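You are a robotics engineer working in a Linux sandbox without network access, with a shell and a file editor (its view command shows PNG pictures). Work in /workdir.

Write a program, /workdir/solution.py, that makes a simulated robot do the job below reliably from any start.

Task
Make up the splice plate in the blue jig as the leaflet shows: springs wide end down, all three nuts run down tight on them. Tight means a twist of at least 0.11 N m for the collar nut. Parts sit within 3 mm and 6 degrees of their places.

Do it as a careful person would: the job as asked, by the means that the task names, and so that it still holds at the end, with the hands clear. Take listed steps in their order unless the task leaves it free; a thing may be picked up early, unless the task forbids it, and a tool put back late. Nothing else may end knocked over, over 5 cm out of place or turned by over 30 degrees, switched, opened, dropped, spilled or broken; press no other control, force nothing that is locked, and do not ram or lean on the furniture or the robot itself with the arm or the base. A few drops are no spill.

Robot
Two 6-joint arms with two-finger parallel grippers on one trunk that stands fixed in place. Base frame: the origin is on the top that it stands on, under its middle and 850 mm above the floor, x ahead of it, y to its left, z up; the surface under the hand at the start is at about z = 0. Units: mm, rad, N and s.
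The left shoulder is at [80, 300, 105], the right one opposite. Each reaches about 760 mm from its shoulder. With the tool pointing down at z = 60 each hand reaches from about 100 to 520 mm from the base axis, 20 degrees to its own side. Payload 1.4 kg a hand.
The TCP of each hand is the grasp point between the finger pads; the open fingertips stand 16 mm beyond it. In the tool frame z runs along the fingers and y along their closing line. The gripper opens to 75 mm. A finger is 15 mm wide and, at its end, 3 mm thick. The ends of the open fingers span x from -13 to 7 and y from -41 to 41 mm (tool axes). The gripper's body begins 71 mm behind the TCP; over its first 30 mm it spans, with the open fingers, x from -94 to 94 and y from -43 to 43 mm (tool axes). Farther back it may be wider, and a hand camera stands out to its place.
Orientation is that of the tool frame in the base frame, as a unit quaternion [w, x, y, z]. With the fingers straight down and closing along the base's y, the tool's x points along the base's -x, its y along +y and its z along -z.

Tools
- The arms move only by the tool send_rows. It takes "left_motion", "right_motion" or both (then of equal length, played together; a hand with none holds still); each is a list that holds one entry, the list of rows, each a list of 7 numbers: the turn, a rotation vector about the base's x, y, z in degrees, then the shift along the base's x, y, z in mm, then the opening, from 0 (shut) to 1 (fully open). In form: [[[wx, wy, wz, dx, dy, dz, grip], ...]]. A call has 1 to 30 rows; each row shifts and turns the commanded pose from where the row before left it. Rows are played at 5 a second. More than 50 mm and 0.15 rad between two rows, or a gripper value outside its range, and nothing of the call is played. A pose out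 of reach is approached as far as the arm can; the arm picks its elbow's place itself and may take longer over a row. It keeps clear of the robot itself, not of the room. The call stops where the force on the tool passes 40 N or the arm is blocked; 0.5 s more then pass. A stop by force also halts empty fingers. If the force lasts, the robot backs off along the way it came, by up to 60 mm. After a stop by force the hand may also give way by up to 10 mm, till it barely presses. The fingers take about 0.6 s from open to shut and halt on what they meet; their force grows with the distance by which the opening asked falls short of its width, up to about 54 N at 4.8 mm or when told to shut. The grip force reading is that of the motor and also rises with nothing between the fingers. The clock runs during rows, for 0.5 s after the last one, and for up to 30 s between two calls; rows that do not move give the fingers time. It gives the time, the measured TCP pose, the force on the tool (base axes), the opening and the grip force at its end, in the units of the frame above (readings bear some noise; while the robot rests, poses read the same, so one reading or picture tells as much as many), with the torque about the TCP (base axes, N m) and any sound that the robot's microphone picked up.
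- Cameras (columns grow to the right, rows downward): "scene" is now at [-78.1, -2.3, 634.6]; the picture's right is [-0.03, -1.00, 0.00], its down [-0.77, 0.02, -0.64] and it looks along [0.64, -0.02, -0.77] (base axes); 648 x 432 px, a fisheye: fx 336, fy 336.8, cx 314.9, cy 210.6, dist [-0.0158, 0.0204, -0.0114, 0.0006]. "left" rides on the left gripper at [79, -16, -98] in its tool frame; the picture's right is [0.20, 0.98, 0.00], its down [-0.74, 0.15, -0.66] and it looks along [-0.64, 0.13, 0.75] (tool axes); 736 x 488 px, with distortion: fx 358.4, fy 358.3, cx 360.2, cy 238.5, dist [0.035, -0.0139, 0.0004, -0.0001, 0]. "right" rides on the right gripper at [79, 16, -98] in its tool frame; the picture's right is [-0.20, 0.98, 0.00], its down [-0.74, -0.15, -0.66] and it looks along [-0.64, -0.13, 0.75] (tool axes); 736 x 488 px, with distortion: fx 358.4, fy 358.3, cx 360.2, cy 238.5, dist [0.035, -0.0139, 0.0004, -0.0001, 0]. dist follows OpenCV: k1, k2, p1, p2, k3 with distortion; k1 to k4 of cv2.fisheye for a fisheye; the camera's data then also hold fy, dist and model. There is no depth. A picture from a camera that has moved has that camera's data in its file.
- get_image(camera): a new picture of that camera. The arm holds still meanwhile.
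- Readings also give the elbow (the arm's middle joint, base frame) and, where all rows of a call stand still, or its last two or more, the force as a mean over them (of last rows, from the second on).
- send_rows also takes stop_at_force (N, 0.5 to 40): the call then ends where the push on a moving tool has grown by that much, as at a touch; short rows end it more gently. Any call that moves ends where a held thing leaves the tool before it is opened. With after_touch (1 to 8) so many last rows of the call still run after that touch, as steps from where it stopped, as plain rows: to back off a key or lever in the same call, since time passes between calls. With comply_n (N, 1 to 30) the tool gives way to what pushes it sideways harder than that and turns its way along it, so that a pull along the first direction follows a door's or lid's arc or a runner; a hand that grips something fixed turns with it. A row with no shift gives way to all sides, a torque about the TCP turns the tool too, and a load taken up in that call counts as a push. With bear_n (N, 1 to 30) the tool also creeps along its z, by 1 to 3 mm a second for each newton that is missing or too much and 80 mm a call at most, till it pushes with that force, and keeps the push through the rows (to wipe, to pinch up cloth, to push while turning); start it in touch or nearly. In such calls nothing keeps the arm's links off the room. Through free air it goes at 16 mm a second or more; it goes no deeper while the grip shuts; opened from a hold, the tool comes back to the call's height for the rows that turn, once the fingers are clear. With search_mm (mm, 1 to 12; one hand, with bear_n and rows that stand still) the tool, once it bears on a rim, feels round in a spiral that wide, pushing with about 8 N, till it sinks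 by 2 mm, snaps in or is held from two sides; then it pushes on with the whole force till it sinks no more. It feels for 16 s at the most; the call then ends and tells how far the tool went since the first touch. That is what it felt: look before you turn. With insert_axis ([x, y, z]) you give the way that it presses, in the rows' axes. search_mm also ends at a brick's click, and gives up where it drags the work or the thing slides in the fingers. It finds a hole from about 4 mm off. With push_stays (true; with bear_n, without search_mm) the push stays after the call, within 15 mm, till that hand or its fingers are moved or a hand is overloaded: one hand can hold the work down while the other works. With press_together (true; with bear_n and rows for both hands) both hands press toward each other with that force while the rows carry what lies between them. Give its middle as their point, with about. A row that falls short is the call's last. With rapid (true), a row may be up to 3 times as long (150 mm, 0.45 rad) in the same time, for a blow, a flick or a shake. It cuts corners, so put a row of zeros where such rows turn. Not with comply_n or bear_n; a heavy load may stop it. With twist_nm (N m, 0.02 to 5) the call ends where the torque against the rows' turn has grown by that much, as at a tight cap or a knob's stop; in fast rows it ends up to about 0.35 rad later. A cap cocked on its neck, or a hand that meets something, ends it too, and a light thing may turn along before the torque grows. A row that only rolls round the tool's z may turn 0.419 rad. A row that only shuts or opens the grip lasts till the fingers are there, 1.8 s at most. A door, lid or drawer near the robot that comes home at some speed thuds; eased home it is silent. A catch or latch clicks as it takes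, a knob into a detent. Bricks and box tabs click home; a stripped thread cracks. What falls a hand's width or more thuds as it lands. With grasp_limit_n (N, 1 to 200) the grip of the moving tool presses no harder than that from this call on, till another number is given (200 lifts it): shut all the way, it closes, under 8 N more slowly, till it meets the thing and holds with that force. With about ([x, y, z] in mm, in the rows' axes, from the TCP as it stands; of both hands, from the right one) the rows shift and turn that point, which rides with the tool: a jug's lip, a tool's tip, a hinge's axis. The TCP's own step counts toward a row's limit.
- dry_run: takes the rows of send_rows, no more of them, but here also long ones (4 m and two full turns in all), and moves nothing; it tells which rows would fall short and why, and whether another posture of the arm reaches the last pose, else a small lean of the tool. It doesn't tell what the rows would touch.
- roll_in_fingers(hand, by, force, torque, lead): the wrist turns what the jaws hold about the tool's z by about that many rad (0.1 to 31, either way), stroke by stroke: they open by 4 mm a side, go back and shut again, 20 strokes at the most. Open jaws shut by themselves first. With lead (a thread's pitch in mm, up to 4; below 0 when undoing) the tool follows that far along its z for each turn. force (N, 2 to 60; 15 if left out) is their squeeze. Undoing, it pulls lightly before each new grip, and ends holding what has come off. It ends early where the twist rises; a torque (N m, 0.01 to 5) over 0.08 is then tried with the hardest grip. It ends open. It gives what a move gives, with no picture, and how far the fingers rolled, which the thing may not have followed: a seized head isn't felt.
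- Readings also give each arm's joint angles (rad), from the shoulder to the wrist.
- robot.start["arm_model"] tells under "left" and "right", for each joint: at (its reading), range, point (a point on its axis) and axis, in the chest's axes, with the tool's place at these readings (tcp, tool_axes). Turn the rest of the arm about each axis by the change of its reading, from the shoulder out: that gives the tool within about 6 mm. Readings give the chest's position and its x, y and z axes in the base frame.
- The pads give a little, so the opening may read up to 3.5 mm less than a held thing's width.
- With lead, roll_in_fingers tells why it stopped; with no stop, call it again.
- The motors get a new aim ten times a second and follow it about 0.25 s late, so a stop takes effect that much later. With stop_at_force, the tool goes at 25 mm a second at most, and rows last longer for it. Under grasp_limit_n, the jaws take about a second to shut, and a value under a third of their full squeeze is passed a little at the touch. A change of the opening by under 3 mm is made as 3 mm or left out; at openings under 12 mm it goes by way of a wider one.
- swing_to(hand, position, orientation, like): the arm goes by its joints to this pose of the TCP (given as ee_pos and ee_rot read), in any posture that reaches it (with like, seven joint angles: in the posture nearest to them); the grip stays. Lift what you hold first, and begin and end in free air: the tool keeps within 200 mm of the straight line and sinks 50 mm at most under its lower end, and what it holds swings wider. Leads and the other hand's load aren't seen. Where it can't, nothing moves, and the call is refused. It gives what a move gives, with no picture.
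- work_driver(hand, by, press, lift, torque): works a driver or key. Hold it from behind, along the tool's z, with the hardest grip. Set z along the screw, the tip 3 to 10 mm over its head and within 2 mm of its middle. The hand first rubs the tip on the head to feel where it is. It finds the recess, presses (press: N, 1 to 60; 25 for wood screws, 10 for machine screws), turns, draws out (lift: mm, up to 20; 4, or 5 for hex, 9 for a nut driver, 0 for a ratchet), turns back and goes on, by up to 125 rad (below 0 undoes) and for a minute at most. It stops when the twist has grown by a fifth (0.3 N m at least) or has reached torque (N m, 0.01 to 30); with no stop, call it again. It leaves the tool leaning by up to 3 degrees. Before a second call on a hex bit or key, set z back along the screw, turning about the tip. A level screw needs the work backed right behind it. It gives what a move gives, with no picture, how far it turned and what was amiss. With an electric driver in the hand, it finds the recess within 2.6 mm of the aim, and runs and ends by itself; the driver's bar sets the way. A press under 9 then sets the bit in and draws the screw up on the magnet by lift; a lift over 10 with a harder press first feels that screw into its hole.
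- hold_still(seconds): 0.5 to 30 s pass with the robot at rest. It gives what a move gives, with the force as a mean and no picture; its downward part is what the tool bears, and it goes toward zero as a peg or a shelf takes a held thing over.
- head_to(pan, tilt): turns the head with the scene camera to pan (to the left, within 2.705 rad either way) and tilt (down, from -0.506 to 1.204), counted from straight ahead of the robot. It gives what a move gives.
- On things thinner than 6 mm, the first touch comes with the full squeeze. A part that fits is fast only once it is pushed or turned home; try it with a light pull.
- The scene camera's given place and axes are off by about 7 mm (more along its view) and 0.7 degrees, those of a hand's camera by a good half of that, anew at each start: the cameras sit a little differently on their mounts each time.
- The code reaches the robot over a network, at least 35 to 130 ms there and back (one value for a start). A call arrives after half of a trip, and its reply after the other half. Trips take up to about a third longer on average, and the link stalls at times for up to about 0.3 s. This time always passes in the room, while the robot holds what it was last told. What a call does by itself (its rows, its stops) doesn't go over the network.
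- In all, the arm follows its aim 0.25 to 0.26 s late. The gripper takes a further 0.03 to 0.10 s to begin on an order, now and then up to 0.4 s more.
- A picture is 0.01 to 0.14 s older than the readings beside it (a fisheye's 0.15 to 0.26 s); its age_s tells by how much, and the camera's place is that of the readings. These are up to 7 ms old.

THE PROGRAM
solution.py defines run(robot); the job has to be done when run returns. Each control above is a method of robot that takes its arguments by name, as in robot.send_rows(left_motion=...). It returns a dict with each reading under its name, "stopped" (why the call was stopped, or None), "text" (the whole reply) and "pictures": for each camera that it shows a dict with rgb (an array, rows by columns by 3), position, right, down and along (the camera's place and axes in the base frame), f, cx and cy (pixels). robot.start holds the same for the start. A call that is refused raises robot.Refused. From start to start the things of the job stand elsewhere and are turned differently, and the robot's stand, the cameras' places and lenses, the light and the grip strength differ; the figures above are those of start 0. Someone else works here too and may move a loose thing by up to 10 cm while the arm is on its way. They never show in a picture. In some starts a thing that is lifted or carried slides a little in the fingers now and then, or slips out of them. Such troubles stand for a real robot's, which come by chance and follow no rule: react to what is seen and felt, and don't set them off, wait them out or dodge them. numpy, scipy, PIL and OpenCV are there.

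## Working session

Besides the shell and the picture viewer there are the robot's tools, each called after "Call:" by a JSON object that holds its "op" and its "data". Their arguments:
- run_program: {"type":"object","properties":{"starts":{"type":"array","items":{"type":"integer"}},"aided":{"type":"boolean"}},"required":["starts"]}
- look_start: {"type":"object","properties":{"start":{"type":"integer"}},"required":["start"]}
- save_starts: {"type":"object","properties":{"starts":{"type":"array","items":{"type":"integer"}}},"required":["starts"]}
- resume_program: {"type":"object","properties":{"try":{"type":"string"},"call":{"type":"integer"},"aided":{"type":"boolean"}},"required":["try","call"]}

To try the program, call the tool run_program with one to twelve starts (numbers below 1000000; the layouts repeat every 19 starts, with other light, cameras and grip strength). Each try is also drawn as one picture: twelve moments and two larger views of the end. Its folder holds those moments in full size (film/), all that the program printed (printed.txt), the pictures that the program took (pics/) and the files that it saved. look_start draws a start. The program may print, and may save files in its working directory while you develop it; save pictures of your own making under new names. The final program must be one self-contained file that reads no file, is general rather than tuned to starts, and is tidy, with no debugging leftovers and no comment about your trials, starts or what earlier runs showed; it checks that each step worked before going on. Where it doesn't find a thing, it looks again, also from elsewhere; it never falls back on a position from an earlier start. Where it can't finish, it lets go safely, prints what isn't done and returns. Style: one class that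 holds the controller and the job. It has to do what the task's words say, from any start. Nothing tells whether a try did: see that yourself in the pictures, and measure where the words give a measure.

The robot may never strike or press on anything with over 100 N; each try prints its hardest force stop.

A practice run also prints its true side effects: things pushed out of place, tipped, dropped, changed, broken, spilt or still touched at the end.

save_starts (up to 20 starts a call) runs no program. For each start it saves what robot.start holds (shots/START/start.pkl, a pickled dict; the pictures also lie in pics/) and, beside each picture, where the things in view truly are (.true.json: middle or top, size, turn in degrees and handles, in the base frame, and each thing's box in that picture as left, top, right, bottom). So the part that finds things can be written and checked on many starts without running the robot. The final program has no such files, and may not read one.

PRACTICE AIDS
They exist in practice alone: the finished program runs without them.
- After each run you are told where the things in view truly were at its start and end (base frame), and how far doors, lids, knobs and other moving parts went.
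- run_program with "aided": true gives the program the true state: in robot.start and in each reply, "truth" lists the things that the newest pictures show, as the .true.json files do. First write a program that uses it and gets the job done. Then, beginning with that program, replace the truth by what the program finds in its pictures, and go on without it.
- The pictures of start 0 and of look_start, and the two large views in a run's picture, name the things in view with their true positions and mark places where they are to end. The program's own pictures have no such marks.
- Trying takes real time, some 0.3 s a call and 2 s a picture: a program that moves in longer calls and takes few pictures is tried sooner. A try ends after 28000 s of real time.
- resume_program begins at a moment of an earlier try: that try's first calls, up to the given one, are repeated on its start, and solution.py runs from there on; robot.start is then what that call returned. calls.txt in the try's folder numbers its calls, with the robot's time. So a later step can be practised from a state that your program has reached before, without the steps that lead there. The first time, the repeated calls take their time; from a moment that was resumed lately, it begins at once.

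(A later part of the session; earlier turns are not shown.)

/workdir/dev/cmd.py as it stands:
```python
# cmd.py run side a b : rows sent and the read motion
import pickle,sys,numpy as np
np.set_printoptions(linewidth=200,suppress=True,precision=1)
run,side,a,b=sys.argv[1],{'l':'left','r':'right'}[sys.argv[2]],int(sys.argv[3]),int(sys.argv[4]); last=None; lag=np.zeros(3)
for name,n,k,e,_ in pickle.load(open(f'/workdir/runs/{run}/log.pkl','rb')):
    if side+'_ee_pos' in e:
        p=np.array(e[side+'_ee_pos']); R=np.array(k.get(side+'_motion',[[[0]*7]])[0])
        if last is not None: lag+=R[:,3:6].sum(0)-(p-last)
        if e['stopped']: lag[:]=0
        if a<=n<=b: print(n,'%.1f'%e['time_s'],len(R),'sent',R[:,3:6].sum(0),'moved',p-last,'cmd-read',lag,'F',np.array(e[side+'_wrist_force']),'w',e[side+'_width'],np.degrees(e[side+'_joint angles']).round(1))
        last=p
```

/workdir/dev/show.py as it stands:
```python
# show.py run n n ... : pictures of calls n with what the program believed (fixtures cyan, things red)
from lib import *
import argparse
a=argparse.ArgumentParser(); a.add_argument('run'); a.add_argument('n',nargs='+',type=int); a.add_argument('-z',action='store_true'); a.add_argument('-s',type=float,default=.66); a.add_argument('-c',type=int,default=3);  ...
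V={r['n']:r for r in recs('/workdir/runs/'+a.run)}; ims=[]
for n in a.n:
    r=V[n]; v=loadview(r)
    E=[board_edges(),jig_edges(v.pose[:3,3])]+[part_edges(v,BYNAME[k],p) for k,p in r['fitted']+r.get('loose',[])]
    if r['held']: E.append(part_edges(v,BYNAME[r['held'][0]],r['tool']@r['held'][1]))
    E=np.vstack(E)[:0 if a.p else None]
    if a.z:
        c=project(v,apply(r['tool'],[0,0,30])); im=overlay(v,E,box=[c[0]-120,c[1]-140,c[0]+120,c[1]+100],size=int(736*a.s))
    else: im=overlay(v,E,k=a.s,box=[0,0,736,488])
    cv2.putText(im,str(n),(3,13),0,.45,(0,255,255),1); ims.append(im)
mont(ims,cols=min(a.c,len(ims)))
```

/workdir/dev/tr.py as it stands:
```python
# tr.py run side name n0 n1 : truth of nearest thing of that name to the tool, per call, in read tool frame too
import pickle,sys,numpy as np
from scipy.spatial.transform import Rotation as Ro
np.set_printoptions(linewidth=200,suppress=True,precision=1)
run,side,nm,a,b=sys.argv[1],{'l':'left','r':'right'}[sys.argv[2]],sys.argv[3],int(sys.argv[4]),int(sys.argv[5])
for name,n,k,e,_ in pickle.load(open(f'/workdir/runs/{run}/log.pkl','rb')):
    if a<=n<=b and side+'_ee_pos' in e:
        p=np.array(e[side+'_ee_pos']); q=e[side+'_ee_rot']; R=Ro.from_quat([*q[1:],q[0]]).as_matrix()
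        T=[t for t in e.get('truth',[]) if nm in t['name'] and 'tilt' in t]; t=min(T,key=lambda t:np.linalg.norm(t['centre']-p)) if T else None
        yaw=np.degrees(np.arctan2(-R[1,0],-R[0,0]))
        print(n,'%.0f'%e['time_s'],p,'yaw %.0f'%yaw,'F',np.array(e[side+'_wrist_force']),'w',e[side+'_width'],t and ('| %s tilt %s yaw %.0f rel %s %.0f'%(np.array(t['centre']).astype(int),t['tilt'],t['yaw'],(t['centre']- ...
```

```bash
cd /workdir; cat src/25_parts.py; grep -n "" runs/018_start109/dev.txt | sed -n 15,75p | cut -c1-190
```

```text
# The parts. Each has its origin in the middle of its underside and its z axis upward when it is set in.

def bolt_solid(points):
    return np.minimum(box(points, 16, 5.8, 0, 9.5), tube(points, np.minimum(5.8, 56 - points[..., 2]), -9, 0, 52))


def bolt_edges(eye):
    arc = np.radians(np.linspace(180, 90, 5))
    half = np.vstack([np.c_[6 * np.cos(arc) - 11, 6 * np.sin(arc)], (17, 6)])
    edges = [polyline(np.c_[np.vstack([half, -half]), np.full(12, z)], 2, closed=True) for z in (0, 9.5)]
    edges += [polyline([(*corner, 0), (*corner, 9.5)], 2) for corner in (half[-1], -half[-1])]
    brim = circle(5.9, 49.9, 16)
    brim = brim[brim[:, :2] @ unit(eye - EZ * 50)[:2] < 2]
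    return np.vstack(edges + [flanks(5.9, 13, 50, eye), brim, circle(4.6, 52, 16)])


def plate_solid(points):
    holes = np.min([box(points, 9.2, 6.55, -9, 15, x) for x in POCKETS], 0)
    return np.maximum(box(points, 125, 24, 0, 6), -holes)


def plate_edges(_eye):
    return np.vstack([rectangle(0, 0, 125.2, 24.35, z, 4) for z in (0, 6)]
                     + [rectangle(x, 0, 9.2, 6.55, z, 2) for x in POCKETS for z in (0, 6)])


def washer_solid(points):
    return tube(points, np.interp(points[..., 2], [2.1, 3.1], [18, 17]), 8.4, 0, 2.4)


def washer_edges(_eye):
    return np.vstack([circle(18, 0, 44), circle(18, 2.5, 44), circle(17.3, 3.5, 44), circle(8.4, 0, 28),
                      circle(8.4, 2.6, 28)])


def spring_solid(points):
    return tube(points, 16 - 0.18 * points[..., 2], 13.6 - 0.18 * points[..., 2], 0, 22)


def spring_edges(eye):
    """Those borders of the coil's wire that stand out against the background."""
    turns = np.linspace(0, 4.78, 330)
    radius, z = np.interp(turns, [0, 4.78], [14.85, 10.45]), np.interp(turns, [0.72, 4.06], [1.1, 21.2])
    wire = np.c_[radius * np.cos(2 * np.pi * turns), radius * np.sin(2 * np.pi * turns), z]
    rays, along = unit(wire - eye), unit(wire[2::2] - wire[:-2:2])
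    aside = unit(np.cross(along, rays[1:-1:2]))
    points, along, aside = np.tile(wire[1:-1:2], (2, 1)), np.tile(along, (2, 1)), np.vstack([aside, -aside])
    nearest = np.minimum((unit(points + 1.8 * aside - eye) @ rays.T).max(1), 1)
    free = np.sqrt(2 - 2 * nearest) * np.linalg.norm(points - eye, axis=1) > 1.6
    return np.c_[points + aside, along][free]


def nut_solid(points):
    z = points[..., 2]
    flats = np.abs(points[..., :2] @ [[0, 0.866, 0.866], [1, 0.5, -0.5]]).max(-1) - 9
    bore = np.interp(z, [0, 1, 11.7, 13], [6.2, 5, 5, 6.2])
    return np.minimum(tube(points, np.interp(z, [1, 4.2], [13, 9]), bore, 0, 4.2),
                      np.maximum(flats, tube(points, 22 - np.maximum(z, 11.6), bore, 0, 13)))


def nut_edges(_eye):
    rim = circle(1, 0, 12)[:, :2] * np.tile([10.4, 9.0], 6)[:, None]
    edges = [polyline(np.c_[rim, np.tile(z, 6)], 2, closed=True) for z in ((3.6, 4.2), (11.6, 12.75))]
    edges += [polyline([(*corner, 3.6), (*corner, 11.6)], 2.5) for corner in rim[::2]]
    return np.vstack(edges + [circle(13, 0, 36), circle(13, 1.1, 36), circle(5.05, 11.7, 20), circle(5.05, 1.3, 20)])


def attitudes(*families):
    """The ways a part may lie, from (tilt, step between the tilt's directions, turns about its own axis)."""
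    return [[turn(EZ, direction) @ turn(EX, tilt) @ turn(EZ, own) for direction in range(0, 360, step) for own in turns]
            for tilt, step, turns in families]


def hold(width, step, level, bite, depth, cost=0.0, leans=range(-45, 46, 5)):
    """A way to grip a part across this width, every step degrees round it and at these leans to its axis.

    The level of the part lies a bite behind the fingertips, which go at most depth below that level.
    """
    return SimpleNamespace(width=width, step=step, level=level, bite=bite, depth=depth, cost=cost, leans=leans)


# Each kind of part:
# - looks the same after a turn of repeat degrees, and is squeezed with that many N;
# - lies in one of its attitudes (the first is upright), or propped on something;
# - enters its place at the height mouth, twisted to and fro by twist if it sticks, and rests at seat;
# - is set in with the width of its first hold, and with the tool leaning by most_lean at most;
# - is measured there in that many sights, and set right if it lies more than slack (x, y) beside its place;
# - comes to stand when let go at one of the tilts rights_from, and lies on its side at the tilt side.

BOLT = SimpleNamespace(
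    name='bolt', count=3, solid=bolt_solid, edges=bolt_edges, height=52, repeat=180, squeeze=50,
    attitudes=attitudes((0, 360, range(0, 180, 12)), (90, 12, [0]), (104, 15, [90])),
    propped=attitudes((72, 20, [0]), (108, 20, [0]), (22, 30, [90])),
    mouth=FRAME_TOP, twist=4, seat=POCKET_FLOOR, most_lean=0, sights=1, slack=(1.7, 1.7), rights_from=[0], side=90,
    holds=[hold(11.5, 15, 27, 8, 10, 0, range(-100, 101, 5)),
           hold(11.5, 15, 41, 6, 20, 4, [*range(-135, -5, 5), *range(10, 151, 5)])])
PLATE = SimpleNamespace(
    name='plate', count=1, solid=plate_solid, edges=plate_edges, height=6, repeat=180, squeeze=200, attitudes=[],
    mouth=BOLT_TOP, twist=0.7, seat=PLATE_SEAT, most_lean=30, sights=3, slack=(1.8, 1.8), rights_from=[],
    holds=[hold(48, 180, 3, 6, 8), hold(48, 180, 3, 2.7, 2.7, 6)])
WASHER = SimpleNamespace(
    name='washer', count=3, solid=washer_solid, edges=washer_edges, height=3, repeat=15, squeeze=20,
    attitudes=attitudes((0, 360, [0])), propped=attitudes((22, 40, [0])),
    mouth=BOLT_TOP, twist=0, seat=PLATE_SEAT + 6, most_lean=25, sights=2, slack=(4.0, 2.0),
    rights_from=[0], side=None, holds=[hold(36, 15, 1.5, 4, 6), hold(36, 15, 1.5, 1.2, 1.2, 6)])
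SPRING = SimpleNamespace(
    name='spring', count=3, solid=spring_solid, edges=spring_edges, height=22, repeat=15, squeeze=15,
    attitudes=attitudes((0, 45, [0]), (102, 20, [0, 180]), (180, 60, [0])), propped=attitudes((30, 30, [0, 120, 240])),
    mouth=BOLT_TOP, twist=0, seat=PLATE_SEAT + 9, most_lean=25, sights=3, slack=(1.6, 1.6),
    rights_from=[0, 15, -15, 30, -30], side=102, holds=[hold(30, 15, 8, 5, 5.5, 0, range(-175, 181, 5))])
NUT = SimpleNamespace(
    name='nut', count=3, solid=nut_solid, edges=nut_edges, height=13, repeat=60, squeeze=25,
    attitudes=attitudes((0, 360, [0, 15, 30, 45]), (180, 360, [0, 20, 40]), (110, 15, [0])),
    propped=attitudes((37, 30, [0, 30]), (145, 40, [0])),
    mouth=BOLT_TOP, twist=0, seat=BOLT_TOP - 0.5, most_lean=0, sights=1, rights_from=[0, 20, -20, 40, -40], side=110,
    holds=[hold(19, 60, 8.5, 3.5, 3.8), hold(20, 15, 8.5, 3.5, 3.8, 7),
           hold(26, 30, 0.5, 3.5, 7, 0, [*range(-175, -55, 5), *range(60, 181, 5)])])
PLATE_UNDERSIDE = np.array(list(product(range(-120, 121, 4), range(-20, 21, 5), [0])))
PARTS, RINGS = (BOLT, PLATE, WASHER, SPRING, NUT), (WASHER, SPRING)
STEPS = [(kind, place) for kind in PARTS for place in (POCKETS if kind.count > 1 else [0.0])]
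NOTHING = SimpleNamespace(kind=None, match=0.0)
TRACE, FAINT, FAIR, SURE = 0.26, 0.33, 0.45, 0.55
THREAD_LEAD, NUT_DOWN, TIGHT = 1.75, SPRING.seat + SPRING.height, 0.18


@lru_cache(None)
def outermost(edges_of):
    """The points on a part's edges as seen from two sides."""
    return np.vstack([edges_of(EX * 999)[:, :3], edges_of(EY * 999)[:, :3]])


@lru_cache(None)
def skin(edges_of):
    """A sparse set of points on a part."""
    points = outermost(edges_of)
    return points[np.unique(np.round(points / 5), axis=0, return_index=True)[1]]


def points_on(thing):
    return apply(thing.pose, skin(thing.kind.edges))


def without(things, one):
    return [thing for thing in things if thing is not one]


def middle(kind, pose):
    return apply(pose, EZ * kind.height / 2)


def clash(thing, other):
    """Whether two things that were seen cannot both be there."""
    if PLATE in (thing.kind, other.kind):
        return thing.kind is other.kind
    return np.linalg.norm(middle(thing.kind, thing.pose) - middle(other.kind, other.pose)) < 21


def on_jig(thing):
    return jig_solid(np.r_[middle(thing.kind, thing.pose)[:2], BOARD_TOP]) < 0


def entry_height(kind):
    """The height of a part's underside below which its pocket or bolt holds it."""
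    return max(kind.mouth - 4, kind.seat + 4.5)


def has_entered(thing, place):
    x, y, z = thing.pose[:3, 3]
    return lean_of(thing.pose) < 6 and np.hypot(x, y - place) < 7 and z < entry_height(thing.kind)


def is_down(thing, place):
    """Whether a part other than a nut lies on its seat."""
    return thing.kind is not NUT and has_entered(thing, place) and thing.pose[2, 3] < thing.kind.seat + 3


def sits(thing, place, leeway):
    """Whether a part lies on the middle of its seat."""
    offset = thing.pose[:2, 3] - (0, place)
    return is_down(thing, place) and np.linalg.norm(offset / np.add(thing.kind.slack, leeway)) < 1


def promising(thing):
    """Whether a thing that was seen is worth going on with, rather than looking for another."""
    return thing.failures < 3 or thing.match > SURE


def lowest(kind, pose):
    """The height of a part's lowest point."""
    return apply(pose, outermost(kind.edges))[:, 2].min()


15:  38 t98  note 0.73 nut [ 140.9 -320.    18.5] lean 0.1 yaw 91 | true [ 140. -320.   19.] tilt 0 yaw -90.0
16:  38 t98  note 0.60 washer [   0.7 -320.3   22.8] lean 1.0 yaw 6 | true [   0. -320.   23.] tilt 0 yaw -90.0
17:  38 t98  note 0.76 washer [   1.  -255.    22.5] lean 0.0 yaw 30 | true [   0. -255.   23.] tilt 0 yaw -90.0
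18:  38 t98  note 0.47 washer [   0.5 -385.4   23.1] lean 2.0 yaw -6 | true [   0. -385.   23.] tilt 0 yaw -90.0
19:  38 t98  note 0.47 washer [   0.5 -385.4   23.1] lean 2.0 yaw -6 | true [   0. -385.   23.] tilt 0 yaw -90.0
20:  41 t124  note 0.60 nut [ 218.2 -423.7   18.7] lean 1.0 yaw 39 | true [ 219. -424.   19.] tilt 0 yaw -19.0
21:   SHORT 46 left hand out of reach, approached as far as the arm can: row 2 (row 2: the arm would meet the other arm; short by 17.0 mm and 0.017 rad)
22:  47 t140  note 0.56 washer [   1.1 -385.2   22.8] lean 1.1 yaw -6 | true [   0. -385.   23.] tilt 0 yaw -90.0
23:  62 t186  note 0.49 bolt [-71.4 120.5  38. ] lean 0.1 yaw 155 | true [-72. 118.  38.] tilt 0 yaw -27.0
24:  62 t186 searched; missing []
25:CHECKPOINT bolt100 63
26:  63 t194 ATTEMPT bolt 100.0 cpu 84
27:  63 t194  plan bolt 100.0 ('left', 'lean', 0, 'lvl', 27, 'bite', 8, 'open', 30.5, 'give', 0.0, 'direct')
28:  66 t203  locate 0.55 bolt [219.8 287.7  38.2] lean 0.9 yaw 140 | true [219. 289.  38.] tilt 0 yaw -40.0
29:  68 t205  locate 0.55 bolt [219.9 287.9  37.4] lean 0.4 yaw 140 | true [219. 289.  38.] tilt 0 yaw -40.0
30:  79 t215  adv 11 short -0.3 miss [ 1.4  1.1 -0.3] F [0.6, -0.5, 1.1]
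31:  81 t218  width 10.5
32:  84 t225  load 0.57 d [ 1.  0.  1. -0.  0.  0.] bolt [-4.  97.4 94.3] lean 0.6 yaw 90 | true [-4. 97. 93.] tilt 1 yaw -90.0 jump [0.8 0.2 0.9]
33:  89 t230  adv 5 short -0.0 miss [ 0.6  0.  -0. ] F [0.9, -0.5, 0.3]
34:  90 t230  load 0.59 d [ 0.  0. -0. -0.  0.  0.] bolt [ 0.4 99.8 68.6] lean 0.4 yaw 89 | true [ 1. 99. 68.] tilt 0 yaw -90.0 jump [-0.2 -0.3 -0.4]
35: 100 t238  adv 10 short 0.2 miss [ 0.3 -0.1  0.2] F [-0.8, 0.2, 1.1]
36: 103 t240  adv 3 short 10.5 miss [-0.3  0.4 10.6] F [0.3, -0.2, 5.9]
37: 108 t247  let go bolt [ -0.2 100.   52.7] lean 0.2 yaw 90 | true [  0. 100.  52.] tilt 0 yaw -90.0
38: 109 t247  seat 0.59 bolt [ 0.5 99.9 52. ] lean 0.2 yaw 89 | true [  0. 100.  52.] tilt 0 yaw -90.0
39: 109 t247  merged 0.59 bolt [ 0.5 99.9 52. ] lean 0.2 yaw 89 | true [  0. 100.  52.] tilt 0 yaw -90.0
40: 109 t247 FITTED bolt 100.0 [('bolt', [0, 100, 52], 0, -90)]
41:CHECKPOINT bolt0 110
42: 110 t248 ATTEMPT bolt 0.0 cpu 87
43: 110 t248  plan bolt 0.0 ('left', 'lean', 0, 'lvl', 27, 'bite', 8, 'open', 30.5, 'give', 0.0, 'direct')
44: 113 t256  locate 0.61 bolt [-83.4 284.   38.1] lean 0.9 yaw 18 | true [-84. 282.  38.] tilt 0 yaw 18.0
45: 115 t258  locate 0.61 bolt [-83.5 283.8  38. ] lean 0.7 yaw 17 | true [-84. 282.  38.] tilt 0 yaw 18.0
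46: 123 t265  adv 8 short -0.3 miss [ 0.   1.  -0.2] F [0.2, -1.7, 0.2]
47: 124 t267  width 10.5
48: 127 t275  load 0.59 d [-1.  0. -1.  0. -0. -1.] bolt [ 1.2 -0.2 99.3] lean 0.2 yaw -89 | true [ -1.  -1. 102.] tilt 1 yaw -89.0 jump [ 0.7 -0.3  0. ]
49: 133 t280  adv 6 short -0.5 miss [-0.2 -1.  -0.5] F [-1.1, 1.3, -1.3]
50: 134 t280  load 0.59 d [ 0. -0. -0.  0.  0. -0.] bolt [ 0.2  0.4 68.6] lean 0.3 yaw -90 | true [-2.  0. 71.] tilt 1 yaw -91.0 jump [ 0.5  1.3 -0.2]
51: 140 t285  adv 6 short 2.4 miss [-0.3  0.6  2.8] F [-0.2, 0.2, 2.7]
52: 142 t291  WRIGGLE 32.8 -> 32.3
53: 146 t294  adv 4 short 1.4 miss [-2.4 -0.5  1.8] F [-1.1, 1.6, 12.2]
54: 151 t298  adv 5 short 11.8 miss [-4.4  0.4 13.8] F [1.3, 0.2, 24.6]
55: 153 t305  WRIGGLE 29.8 -> 28.6
56: 156 t307  adv 3 short 11.7 miss [-6.6  1.  12. ] F [-0.7, 1.6, 29.4]
57: 163 t316  let go bolt [-3.8  0.6 55.2] lean 1.2 yaw -90 | true [19.  0. 41.] tilt 90 yaw -87.0
58: 164 t316  seat 0.38 bolt [-9.8 -0.9 60.4] lean 20.1 yaw 92 | true [19.  0. 41.] tilt 90 yaw -87.0
59: 166 t321  seat 0.30 bolt [-1.3 -0.7 52. ] lean 0.3 yaw 90 | true [19.  0. 41.] tilt 90 yaw -87.0
60: 168 t326  seat 0.43 bolt [-7.5  1.7 60.1] lean 22.2 yaw 86 | true [19.  0. 41.] tilt 90 yaw -87.0
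61: 170 t330  seat 0.45 bolt [-7.7 -6.7 56.1] lean 22.0 yaw 93 | true [19.  0. 41.] tilt 90 yaw -87.0
62: 170 t330  merged 0.45 bolt [-7.4 -6.6 56.1] lean 22.0 yaw 93 | true [19.  0. 41.] tilt 90 yaw -87.0
63: 170 t330 ATTEMPT bolt 0.0 cpu 91
64: 172 t333  locate 0.28 bolt [-20.4  -5.8  56.1] lean 20.1 yaw 89 | true [19.  0. 41.] tilt 90 yaw -87.0
65: 172 t333  plan bolt 0.0 ('left', 'lean', -20, 'lvl', 27, 'bite', 8, 'open', 30.5, 'give', 0.0, 'relay')
66: 174 t338  locate 0.42 bolt [-21.1 -17.2  56.2] lean 20.3 yaw 92 | true [19.  0. 41.] tilt 90 yaw -87.0
67: 176 t341  FORGET 0.42 bolt [-21.1 -17.2  56.2] lean 20.3 yaw 92 | true [19.  0. 41.] tilt 90 yaw -87.0
68: 176 t341  note 0.59 bolt [-71.7 118.6  38. ] lean 0.2 yaw 153 | true [-72. 118.  38.] tilt 0 yaw -27.0
69: 176 t341  width 30.8
70: 176 t341 TROUBLE RuntimeError('the bolt is no longer where it was seen') ['attempt', 'bring', 'take', 'take', 'locate', 'locate']
71: 179 t362 ATTEMPT bolt 0.0 cpu 112
72: 179 t362  plan bolt 0.0 ('left', 'lean', -35, 'lvl', 41, 'bite', 6, 'open', 30.5, 'give', 0.0, 'relay')
73: 181 t366  locate 0.59 bolt [-71.8 118.9  38.1] lean 0.2 yaw 152 | true [-72. 118.  38.] tilt 0 yaw -27.0
74: 183 t369  locate 0.60 bolt [-71.8 118.6  37.5] lean 0.4 yaw 152 | true [-72. 118.  38.] tilt 0 yaw -27.0
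75: 189 t374  adv 6 short -0.0 miss [-0.   0.1 -0.1] F [1.9, 1.5, -0.2]
```

```bash
cd /workdir/dev; export OMP_NUM_THREADS=1 OPENBLAS_NUM_THREADS=1; python cmd.py 018_start109 l 128 163 | cut -c1-220; python tr.py 018_start109 l bolt 128 163 | cut -c1-220;  python show.py 018_start109 127 134 -s .8
```

```text
128 275.8 1 sent [-0.7  0.1 -8. ] moved [-1.8 -0.4 -8.7] cmd-read [  3.  -15.1 -10.6] F [ 2.4 -0.6  0.3] w 10.5 [ 28.   -8.3   0.  118.1  68.4  92.7  26.5]
129 276.6 1 sent [ 0.3  0.3 -8. ] moved [-1.2  1.  -8.4] cmd-read [  4.5 -15.7 -10.2] F [ 2.3 -1.4  0. ] w 10.5 [ 28.   -8.3   0.  120.1  66.5  92.7  26.5]
130 277.3 1 sent [ 0.9 -0.2 -7.1] moved [ 1.4 -0.7 -6.3] cmd-read [  4.  -15.2 -11. ] F [0.3 0.2 1. ] w 10.5 [ 28.   -8.1   0.  121.4  64.7  92.7  26.4]
131 278.1 1 sent [ 0.1  0.2 -2.7] moved [ 0.9  0.3 -3.3] cmd-read [  3.3 -15.3 -10.5] F [-0.2  0.3  1.3] w 10.5 [ 27.9  -7.9   0.  121.9  63.9  92.7  25.8]
132 278.9 1 sent [-0.4  0.  -2.5] moved [-0.7  0.4 -2.8] cmd-read [  3.6 -15.7 -10.2] F [-0.4  0.2  0.7] w 10.5 [ 27.9  -7.9   0.  122.6  63.2  92.7  25.7]
133 279.7 1 sent [-0.  -0.2 -0.7] moved [-0.2 -1.4 -1.3] cmd-read [  3.7 -14.5  -9.6] F [-1.1  1.3 -1.3] w 10.5 [ 28.3  -7.4   0.  122.6  63.1  92.8  25.8]
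135 280.8 1 sent [-0.1 -0.2 -2.5] moved [ 0.   0.1 -2.3] cmd-read [  3.6 -14.8  -9.7] F [0.1 1.7 0.9] w 10.5 [ 28.2  -7.3   0.  123.   62.6  92.8  25.8]
136 281.7 1 sent [-0.1 -0.3 -2.5] moved [ 0.6 -0.6 -3.5] cmd-read [  2.9 -14.5  -8.7] F [ 1.6 -0.7  1.9] w 10.5 [ 28.4  -7.    0.  123.5  61.7  92.8  25.8]
137 282.5 1 sent [-0.5  0.  -2.5] moved [-1.1  1.2 -2.8] cmd-read [  3.5 -15.7  -8.4] F [ 3.8 -1.2  0.3] w 10.5 [ 28.2  -7.2   0.  124.4  61.   92.7  25.8]
138 283.3 1 sent [ 0.  -0.2 -2.5] moved [ 0.2 -0.2 -1.2] cmd-read [  3.3 -15.7  -9.7] F [ 2.  -0.8  4.4] w 10.5 [ 28.2  -7.2   0.  124.6  60.7  92.7  25.8]
139 284.1 1 sent [-0.  -0.2 -2.4] moved [-0.2  0.  -0.4] cmd-read [  3.5 -15.8 -11.6] F [ 3.2 -1.2 12. ] w 10.5 [ 28.2  -7.3   0.  124.7  60.5  92.7  25.8]
140 284.9 1 sent [0.  0.  2.6] moved [-0.1 -0.3  0.4] cmd-read [  3.6 -15.5  -9.4] F [-0.2  0.2  2.7] w 10.5 [ 28.2  -7.3   0.  124.7  60.6  92.7  25.8]
141 290.5 25 sent [ 0.  0. -4.] moved [-1.8 -0.8 -1. ] cmd-read [  5.4 -14.7 -12.4] F [ 0.1  1.1 15.2] w 10.5 [ 28.6  -7.2   0.  124.9  60.6  92.6  25.8]
142 291.2 1 sent [0.  0.  2.4] moved [0.2 0.  0.5] cmd-read [  5.2 -14.7 -10.5] F [-2.   1.7  4.7] w 10.5 [ 28.5  -7.3   0.  124.8  60.7  92.6  25.7]
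143 292.1 1 sent [ 0.3  0.  -2. ] moved [-0.3  0.  -0.3] cmd-read [  5.8 -14.7 -12.1] F [ 2.1  0.6 13.2] w 10.5 [ 28.6  -7.2   0.  124.8  60.7  92.6  25.8]
144 292.9 1 sent [ 0.4  0.  -1.7] moved [-0.2  0.1 -0.3] cmd-read [  6.3 -14.8 -13.5] F [ 2.4  0.7 18.8] w 10.5 [ 28.6  -7.4   0.  125.   60.6  92.6  25.8]
145 293.7 1 sent [ 0.4  0.  -1.4] moved [-0.2 -0.1 -0.3] cmd-read [  6.9 -14.6 -14.7] F [ 1.   1.1 21.2] w 10.5 [ 28.6  -7.3   0.  125.   60.6  92.5  25.8]
146 294.5 1 sent [0.  0.  3.4] moved [ 0.1 -0.3  0.4] cmd-read [  6.8 -14.3 -11.7] F [-1.1  1.6 12.2] w 10.5 [ 28.6  -7.2   0.  124.9  60.7  92.5  25.8]
147 295.3 1 sent [ 0.4  0.1 -2.5] moved [-0.1  0.7 -0.2] cmd-read [  7.3 -15.  -13.9] F [ 2.8 -0.5 22.3] w 10.5 [ 28.5  -7.3   0.  125.   60.6  92.5  25.8]
148 296.1 1 sent [ 0.4 -0.  -2.5] moved [-1.4  0.5 -1.4] cmd-read [  9.2 -15.5 -15. ] F [ 2.2  1.1 23.2] w 10.5 [ 28.5  -7.1   0.  125.2  60.6  92.4  25.8]
149 296.9 1 sent [ 0.6 -0.1 -2.5] moved [-1.1  0.6 -1.7] cmd-read [ 10.9 -16.2 -15.8] F [ 3.6 -1.1 29.1] w 10.5 [ 28.4  -7.2   0.  125.7  60.3  92.3  25.8]
150 297.6 1 sent [ 0.8 -0.2 -2.5] moved [-0.5 -0.1 -0.8] cmd-read [ 12.2 -16.3 -17.5] F [ 2.9 -0.5 35.2] w 10.5 [ 28.4  -7.3   0.  126.   60.1  92.2  25.9]
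151 298.4 1 sent [0.  0.  4.8] moved [ 1.1 -0.7  2. ] cmd-read [ 11.1 -15.6 -14.7] F [ 1.3  0.2 24.6] w 10.5 [ 28.4  -7.5   0.  125.7  60.3  92.2  25.9]
152 304.0 25 sent [ 0.  0. -4.] moved [-2.4  0.7 -1.8] cmd-read [ 13.5 -16.3 -16.9] F [ 2.8 -0.4 29. ] w 10.5 [ 28.5  -7.3   0.  126.   60.4  92.2  26.4]
153 304.8 1 sent [0.  0.  1.9] moved [ 0.2 -0.1  0.5] cmd-read [ 13.3 -16.2 -15.5] F [ 1.2  0.2 26. ] w 10.5 [ 28.5  -7.4   0.  126.   60.4  92.1  26.4]
154 305.6 1 sent [ 1.1 -0.2 -2.5] moved [-0.1  0.3 -0.7] cmd-read [ 14.5 -16.7 -17.3] F [ 0.2  0.7 30.4] w 10.5 [ 28.4  -7.1   0.  125.9  60.4  92.1  26.4]
155 306.4 1 sent [ 1.1 -0.2 -2.5] moved [-0.4 -0.2 -0.3] cmd-read [ 16.  -16.8 -19.4] F [ 4.9 -0.2 38.3] w 10.5 [ 28.5  -7.    0.  126.   60.4  92.1  26.4]
156 307.1 1 sent [0.  0.  3.3] moved [0.3 0.  0.3] cmd-read [ 15.7 -16.8 -16.4] F [-0.7  1.6 29.4] w 10.5 [ 28.4  -7.    0.  125.9  60.5  92.1  26.3]
157 308.1 2 sent [ 5.8 -1.1  0.7] moved [ 0.5 -0.5  0.7] cmd-read [ 21.1 -17.3 -16.4] F [ 0.9  1.7 27.5] w 10.5 [ 28.5  -7.4   0.  125.9  60.5  92.2  26.3]
158 309.1 2 sent [ 5.3 -0.6  0.1] moved [ 2.  -0.3  0.7] cmd-read [ 24.4 -17.6 -17. ] F [-1.8  1.  27.3] w 10.5 [ 28.4  -7.    0.  125.5  60.5  92.2  26. ]
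159 310.1 2 sent [ 3.3 -0.3 -0.4] moved [-1.1  0.9 -0.6] cmd-read [ 28.8 -18.9 -16.8] F [ 0.1 -0.6 28.6] w 10.5 [ 28.4  -7.2   0.  125.8  60.4  92.2  25.9]
160 311.1 2 sent [ 4.4 -1.1  0.1] moved [ 1.7 -0.6  0.5] cmd-read [ 31.6 -19.4 -17.2] F [-2.8  1.7 27.7] w 10.5 [ 28.3  -6.8   0.  125.3  60.5  92.2  25.8]
161 312.5 3 sent [0. 0. 0.] moved [ 5.2  1.7 -0.7] cmd-read [ 26.4 -21.1 -16.5] F [-0.9  1.2 25.6] w 24.2 [ 28.2  -7.1   0.  125.5  59.3  93.2  25.1]
162 314.1 5 sent [-0.  -0.4 25.1] moved [24.4 -8.6 15.7] cmd-read [  2.  -12.8  -7.1] F [ 0.6  0.7 -1.5] w 24.6 [ 28.3  -7.5   0.  121.8  58.   94.8  25. ]
163 315.6 5 sent [-3.   0.1 29.9] moved [-3.   0.2 30.3] cmd-read [  2.  -12.9  -7.5] F [ 0.4  0.  -2.6] w 24.6 [ 28.6  -8.8   0.  116.   65.2  94.8  25.3]
128 276 [231.7 195.3  97.2] yaw -2 F [ 2.4 -0.6  0.3] w 10.5 | [228 200  94] tilt 1 yaw -90 rel [4.  4.5 3.1] -88 
129 277 [230.5 196.3  88.8] yaw -2 F [ 2.3 -1.4  0. ] w 10.5 | [226 201  85] tilt 1 yaw -90 rel [4.8 4.5 3.7] -88 
130 277 [231.9 195.6  82.5] yaw -2 F [0.3 0.2 1. ] w 10.5 | [228 200  79] tilt 1 yaw -90 rel [4.2 4.2 3.4] -88 
131 278 [232.8 195.9  79.2] yaw -2 F [-0.2  0.3  1.3] w 10.5 | [229 200  76] tilt 1 yaw -90 rel [4.1 3.9 3.1] -88 
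132 279 [232.1 196.3  76.4] yaw -2 F [-0.4  0.2  0.7] w 10.5 | [228 201  73] tilt 1 yaw -90 rel [4.5 4.5 3.3] -88 
133 280 [231.9 194.9  75.1] yaw -3 F [-1.1  1.3 -1.3] w 10.5 | [228 200  71] tilt 1 yaw -91 rel [4.3 4.8 4. ] -88 
135 281 [231.9 195.   72.8] yaw -3 F [0.1 1.7 0.9] w 10.5 | [228 200  69] tilt 1 yaw -91 rel [4.3 4.7 3.7] -88 
136 282 [232.5 194.4  69.3] yaw -3 F [ 1.6 -0.7  1.9] w 10.5 | [229 199  66] tilt 1 yaw -91 rel [3.9 4.3 3.2] -88 
137 282 [231.4 195.6  66.5] yaw -2 F [ 3.8 -1.2  0.3] w 10.5 | [228 200  62] tilt 1 yaw -91 rel [3.8 4.1 4.4] -89 
138 283 [231.6 195.4  65.3] yaw -2 F [ 2.  -0.8  4.4] w 10.5 | [228 200  62] tilt 1 yaw -91 rel [3.9 4.4 3.2] -89 
139 284 [231.4 195.4  64.9] yaw -2 F [ 3.2 -1.2 12. ] w 10.5 | [228 200  62] tilt 1 yaw -91 rel [3.7 4.4 2.8] -89 
140 285 [231.3 195.1  65.3] yaw -2 F [-0.2  0.2  2.7] w 10.5 | [227 200  62] tilt 1 yaw -91 rel [4.7 4.6 3.2] -89 
141 290 [229.5 194.3  64.3] yaw -3 F [ 0.1  1.1 15.2] w 10.5 | [226 199  61] tilt 1 yaw -91 rel [3.9 4.4 3.2] -88 
142 291 [229.7 194.3  64.8] yaw -3 F [-2.   1.7  4.7] w 10.5 | [226 199  62] tilt 1 yaw -91 rel [4.1 4.4 2.7] -88 
143 292 [229.4 194.3  64.5] yaw -3 F [ 2.1  0.6 13.2] w 10.5 | [226 199  61] tilt 1 yaw -91 rel [3.8 4.4 3.4] -88 
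144 293 [229.2 194.4  64.2] yaw -3 F [ 2.4  0.7 18.8] w 10.5 | [225 199  61] tilt 1 yaw -91 rel [4.6 4.3 3.1] -88 
145 294 [229.  194.3  63.9] yaw -3 F [ 1.   1.1 21.2] w 10.5 | [225 199  61] tilt 1 yaw -91 rel [4.4 4.4 2.8] -88 
146 294 [229.1 194.   64.3] yaw -3 F [-1.1  1.6 12.2] w 10.5 | [225 199  61] tilt 0 yaw -91 rel [4.5 4.7 3.2] -88 
147 295 [229.  194.7  64.1] yaw -3 F [ 2.8 -0.5 22.3] w 10.5 | [225 199  61] tilt 0 yaw -91 rel [4.3 4.  3. ] -88 
148 296 [227.6 195.2  62.7] yaw -3 F [ 2.2  1.1 23.2] w 10.5 | [225 199  61] tilt 0 yaw -91 rel [2.8 3.6 1.7] -88 
149 297 [226.5 195.8  61. ] yaw -3 F [ 3.6 -1.1 29.1] w 10.5 | [225 199  61] tilt 1 yaw -91 rel [1.6 3.1 0. ] -88 
150 298 [226.  195.7  60.2] yaw -3 F [ 2.9 -0.5 35.2] w 10.5 | [225 199  61] tilt 1 yaw -91 rel [ 1.1  3.3 -0.8] -88 
151 298 [227.1 195.   62.2] yaw -3 F [ 1.3  0.2 24.6] w 10.5 | [224 199  61] tilt 1 yaw -91 rel [3.3 3.8 1.2] -88 
152 304 [224.7 195.7  60.4] yaw -2 F [ 2.8 -0.4 29. ] w 10.5 | [223 199  61] tilt 0 yaw -90 rel [ 1.8  3.3 -0.6] -88 
153 305 [224.9 195.6  60.9] yaw -2 F [ 1.2  0.2 26. ] w 10.5 | [223 199  61] tilt 0 yaw -90 rel [ 2.   3.3 -0.1] -88 
154 306 [224.8 195.9  60.2] yaw -2 F [ 0.2  0.7 30.4] w 10.5 | [223 198  61] tilt 1 yaw -90 rel [ 1.8  2.1 -0.8] -88 
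155 306 [224.4 195.7  59.9] yaw -2 F [ 4.9 -0.2 38.3] w 10.5 | [223 198  61] tilt 1 yaw -90 rel [ 1.5  2.3 -1.1] -88 
156 307 [224.7 195.7  60.2] yaw -2 F [-0.7  1.6 29.4] w 10.5 | [223 198  61] tilt 1 yaw -90 rel [ 1.8  2.3 -0.8] -88 
157 308 [225.2 195.2  60.9] yaw -2 F [ 0.9  1.7 27.5] w 10.5 | [223 198  61] tilt 1 yaw -90 rel [ 2.3  2.7 -0.1] -88 
158 309 [227.2 194.9  61.6] yaw -2 F [-1.8  1.  27.3] w 10.5 | [223 198  61] tilt 1 yaw -90 rel [4.3 2.9 0.5] -88 
159 310 [226.1 195.8  61. ] yaw -3 F [ 0.1 -0.6 28.6] w 10.5 | [223 198  61] tilt 1 yaw -90 rel [ 3.2  2.1 -0.1] -87 
160 311 [227.8 195.2  61.5] yaw -3 F [-2.8  1.7 27.7] w 10.5 | [223 198  61] tilt 1 yaw -90 rel [4.9 2.6 0.4] -87 
161 312 [233.  196.9  60.8] yaw -3 F [-0.9  1.2 25.6] w 24.2 | [227 199  61] tilt 10 yaw -91 rel [ 6.1  1.8 -0.5] -88 
162 314 [257.4 188.3  76.5] yaw -3 F [ 0.6  0.7 -1.5] w 24.6 | [249 200  41] tilt 90 yaw -87 rel [14.5 10.6 33.8] -84 
163 316 [254.4 188.5 106.8] yaw -3 F [ 0.4  0.  -2.6] w 24.6 | [249 200  41] tilt 90 yaw -87 rel [16.3  9.9 64.3] -84 
```

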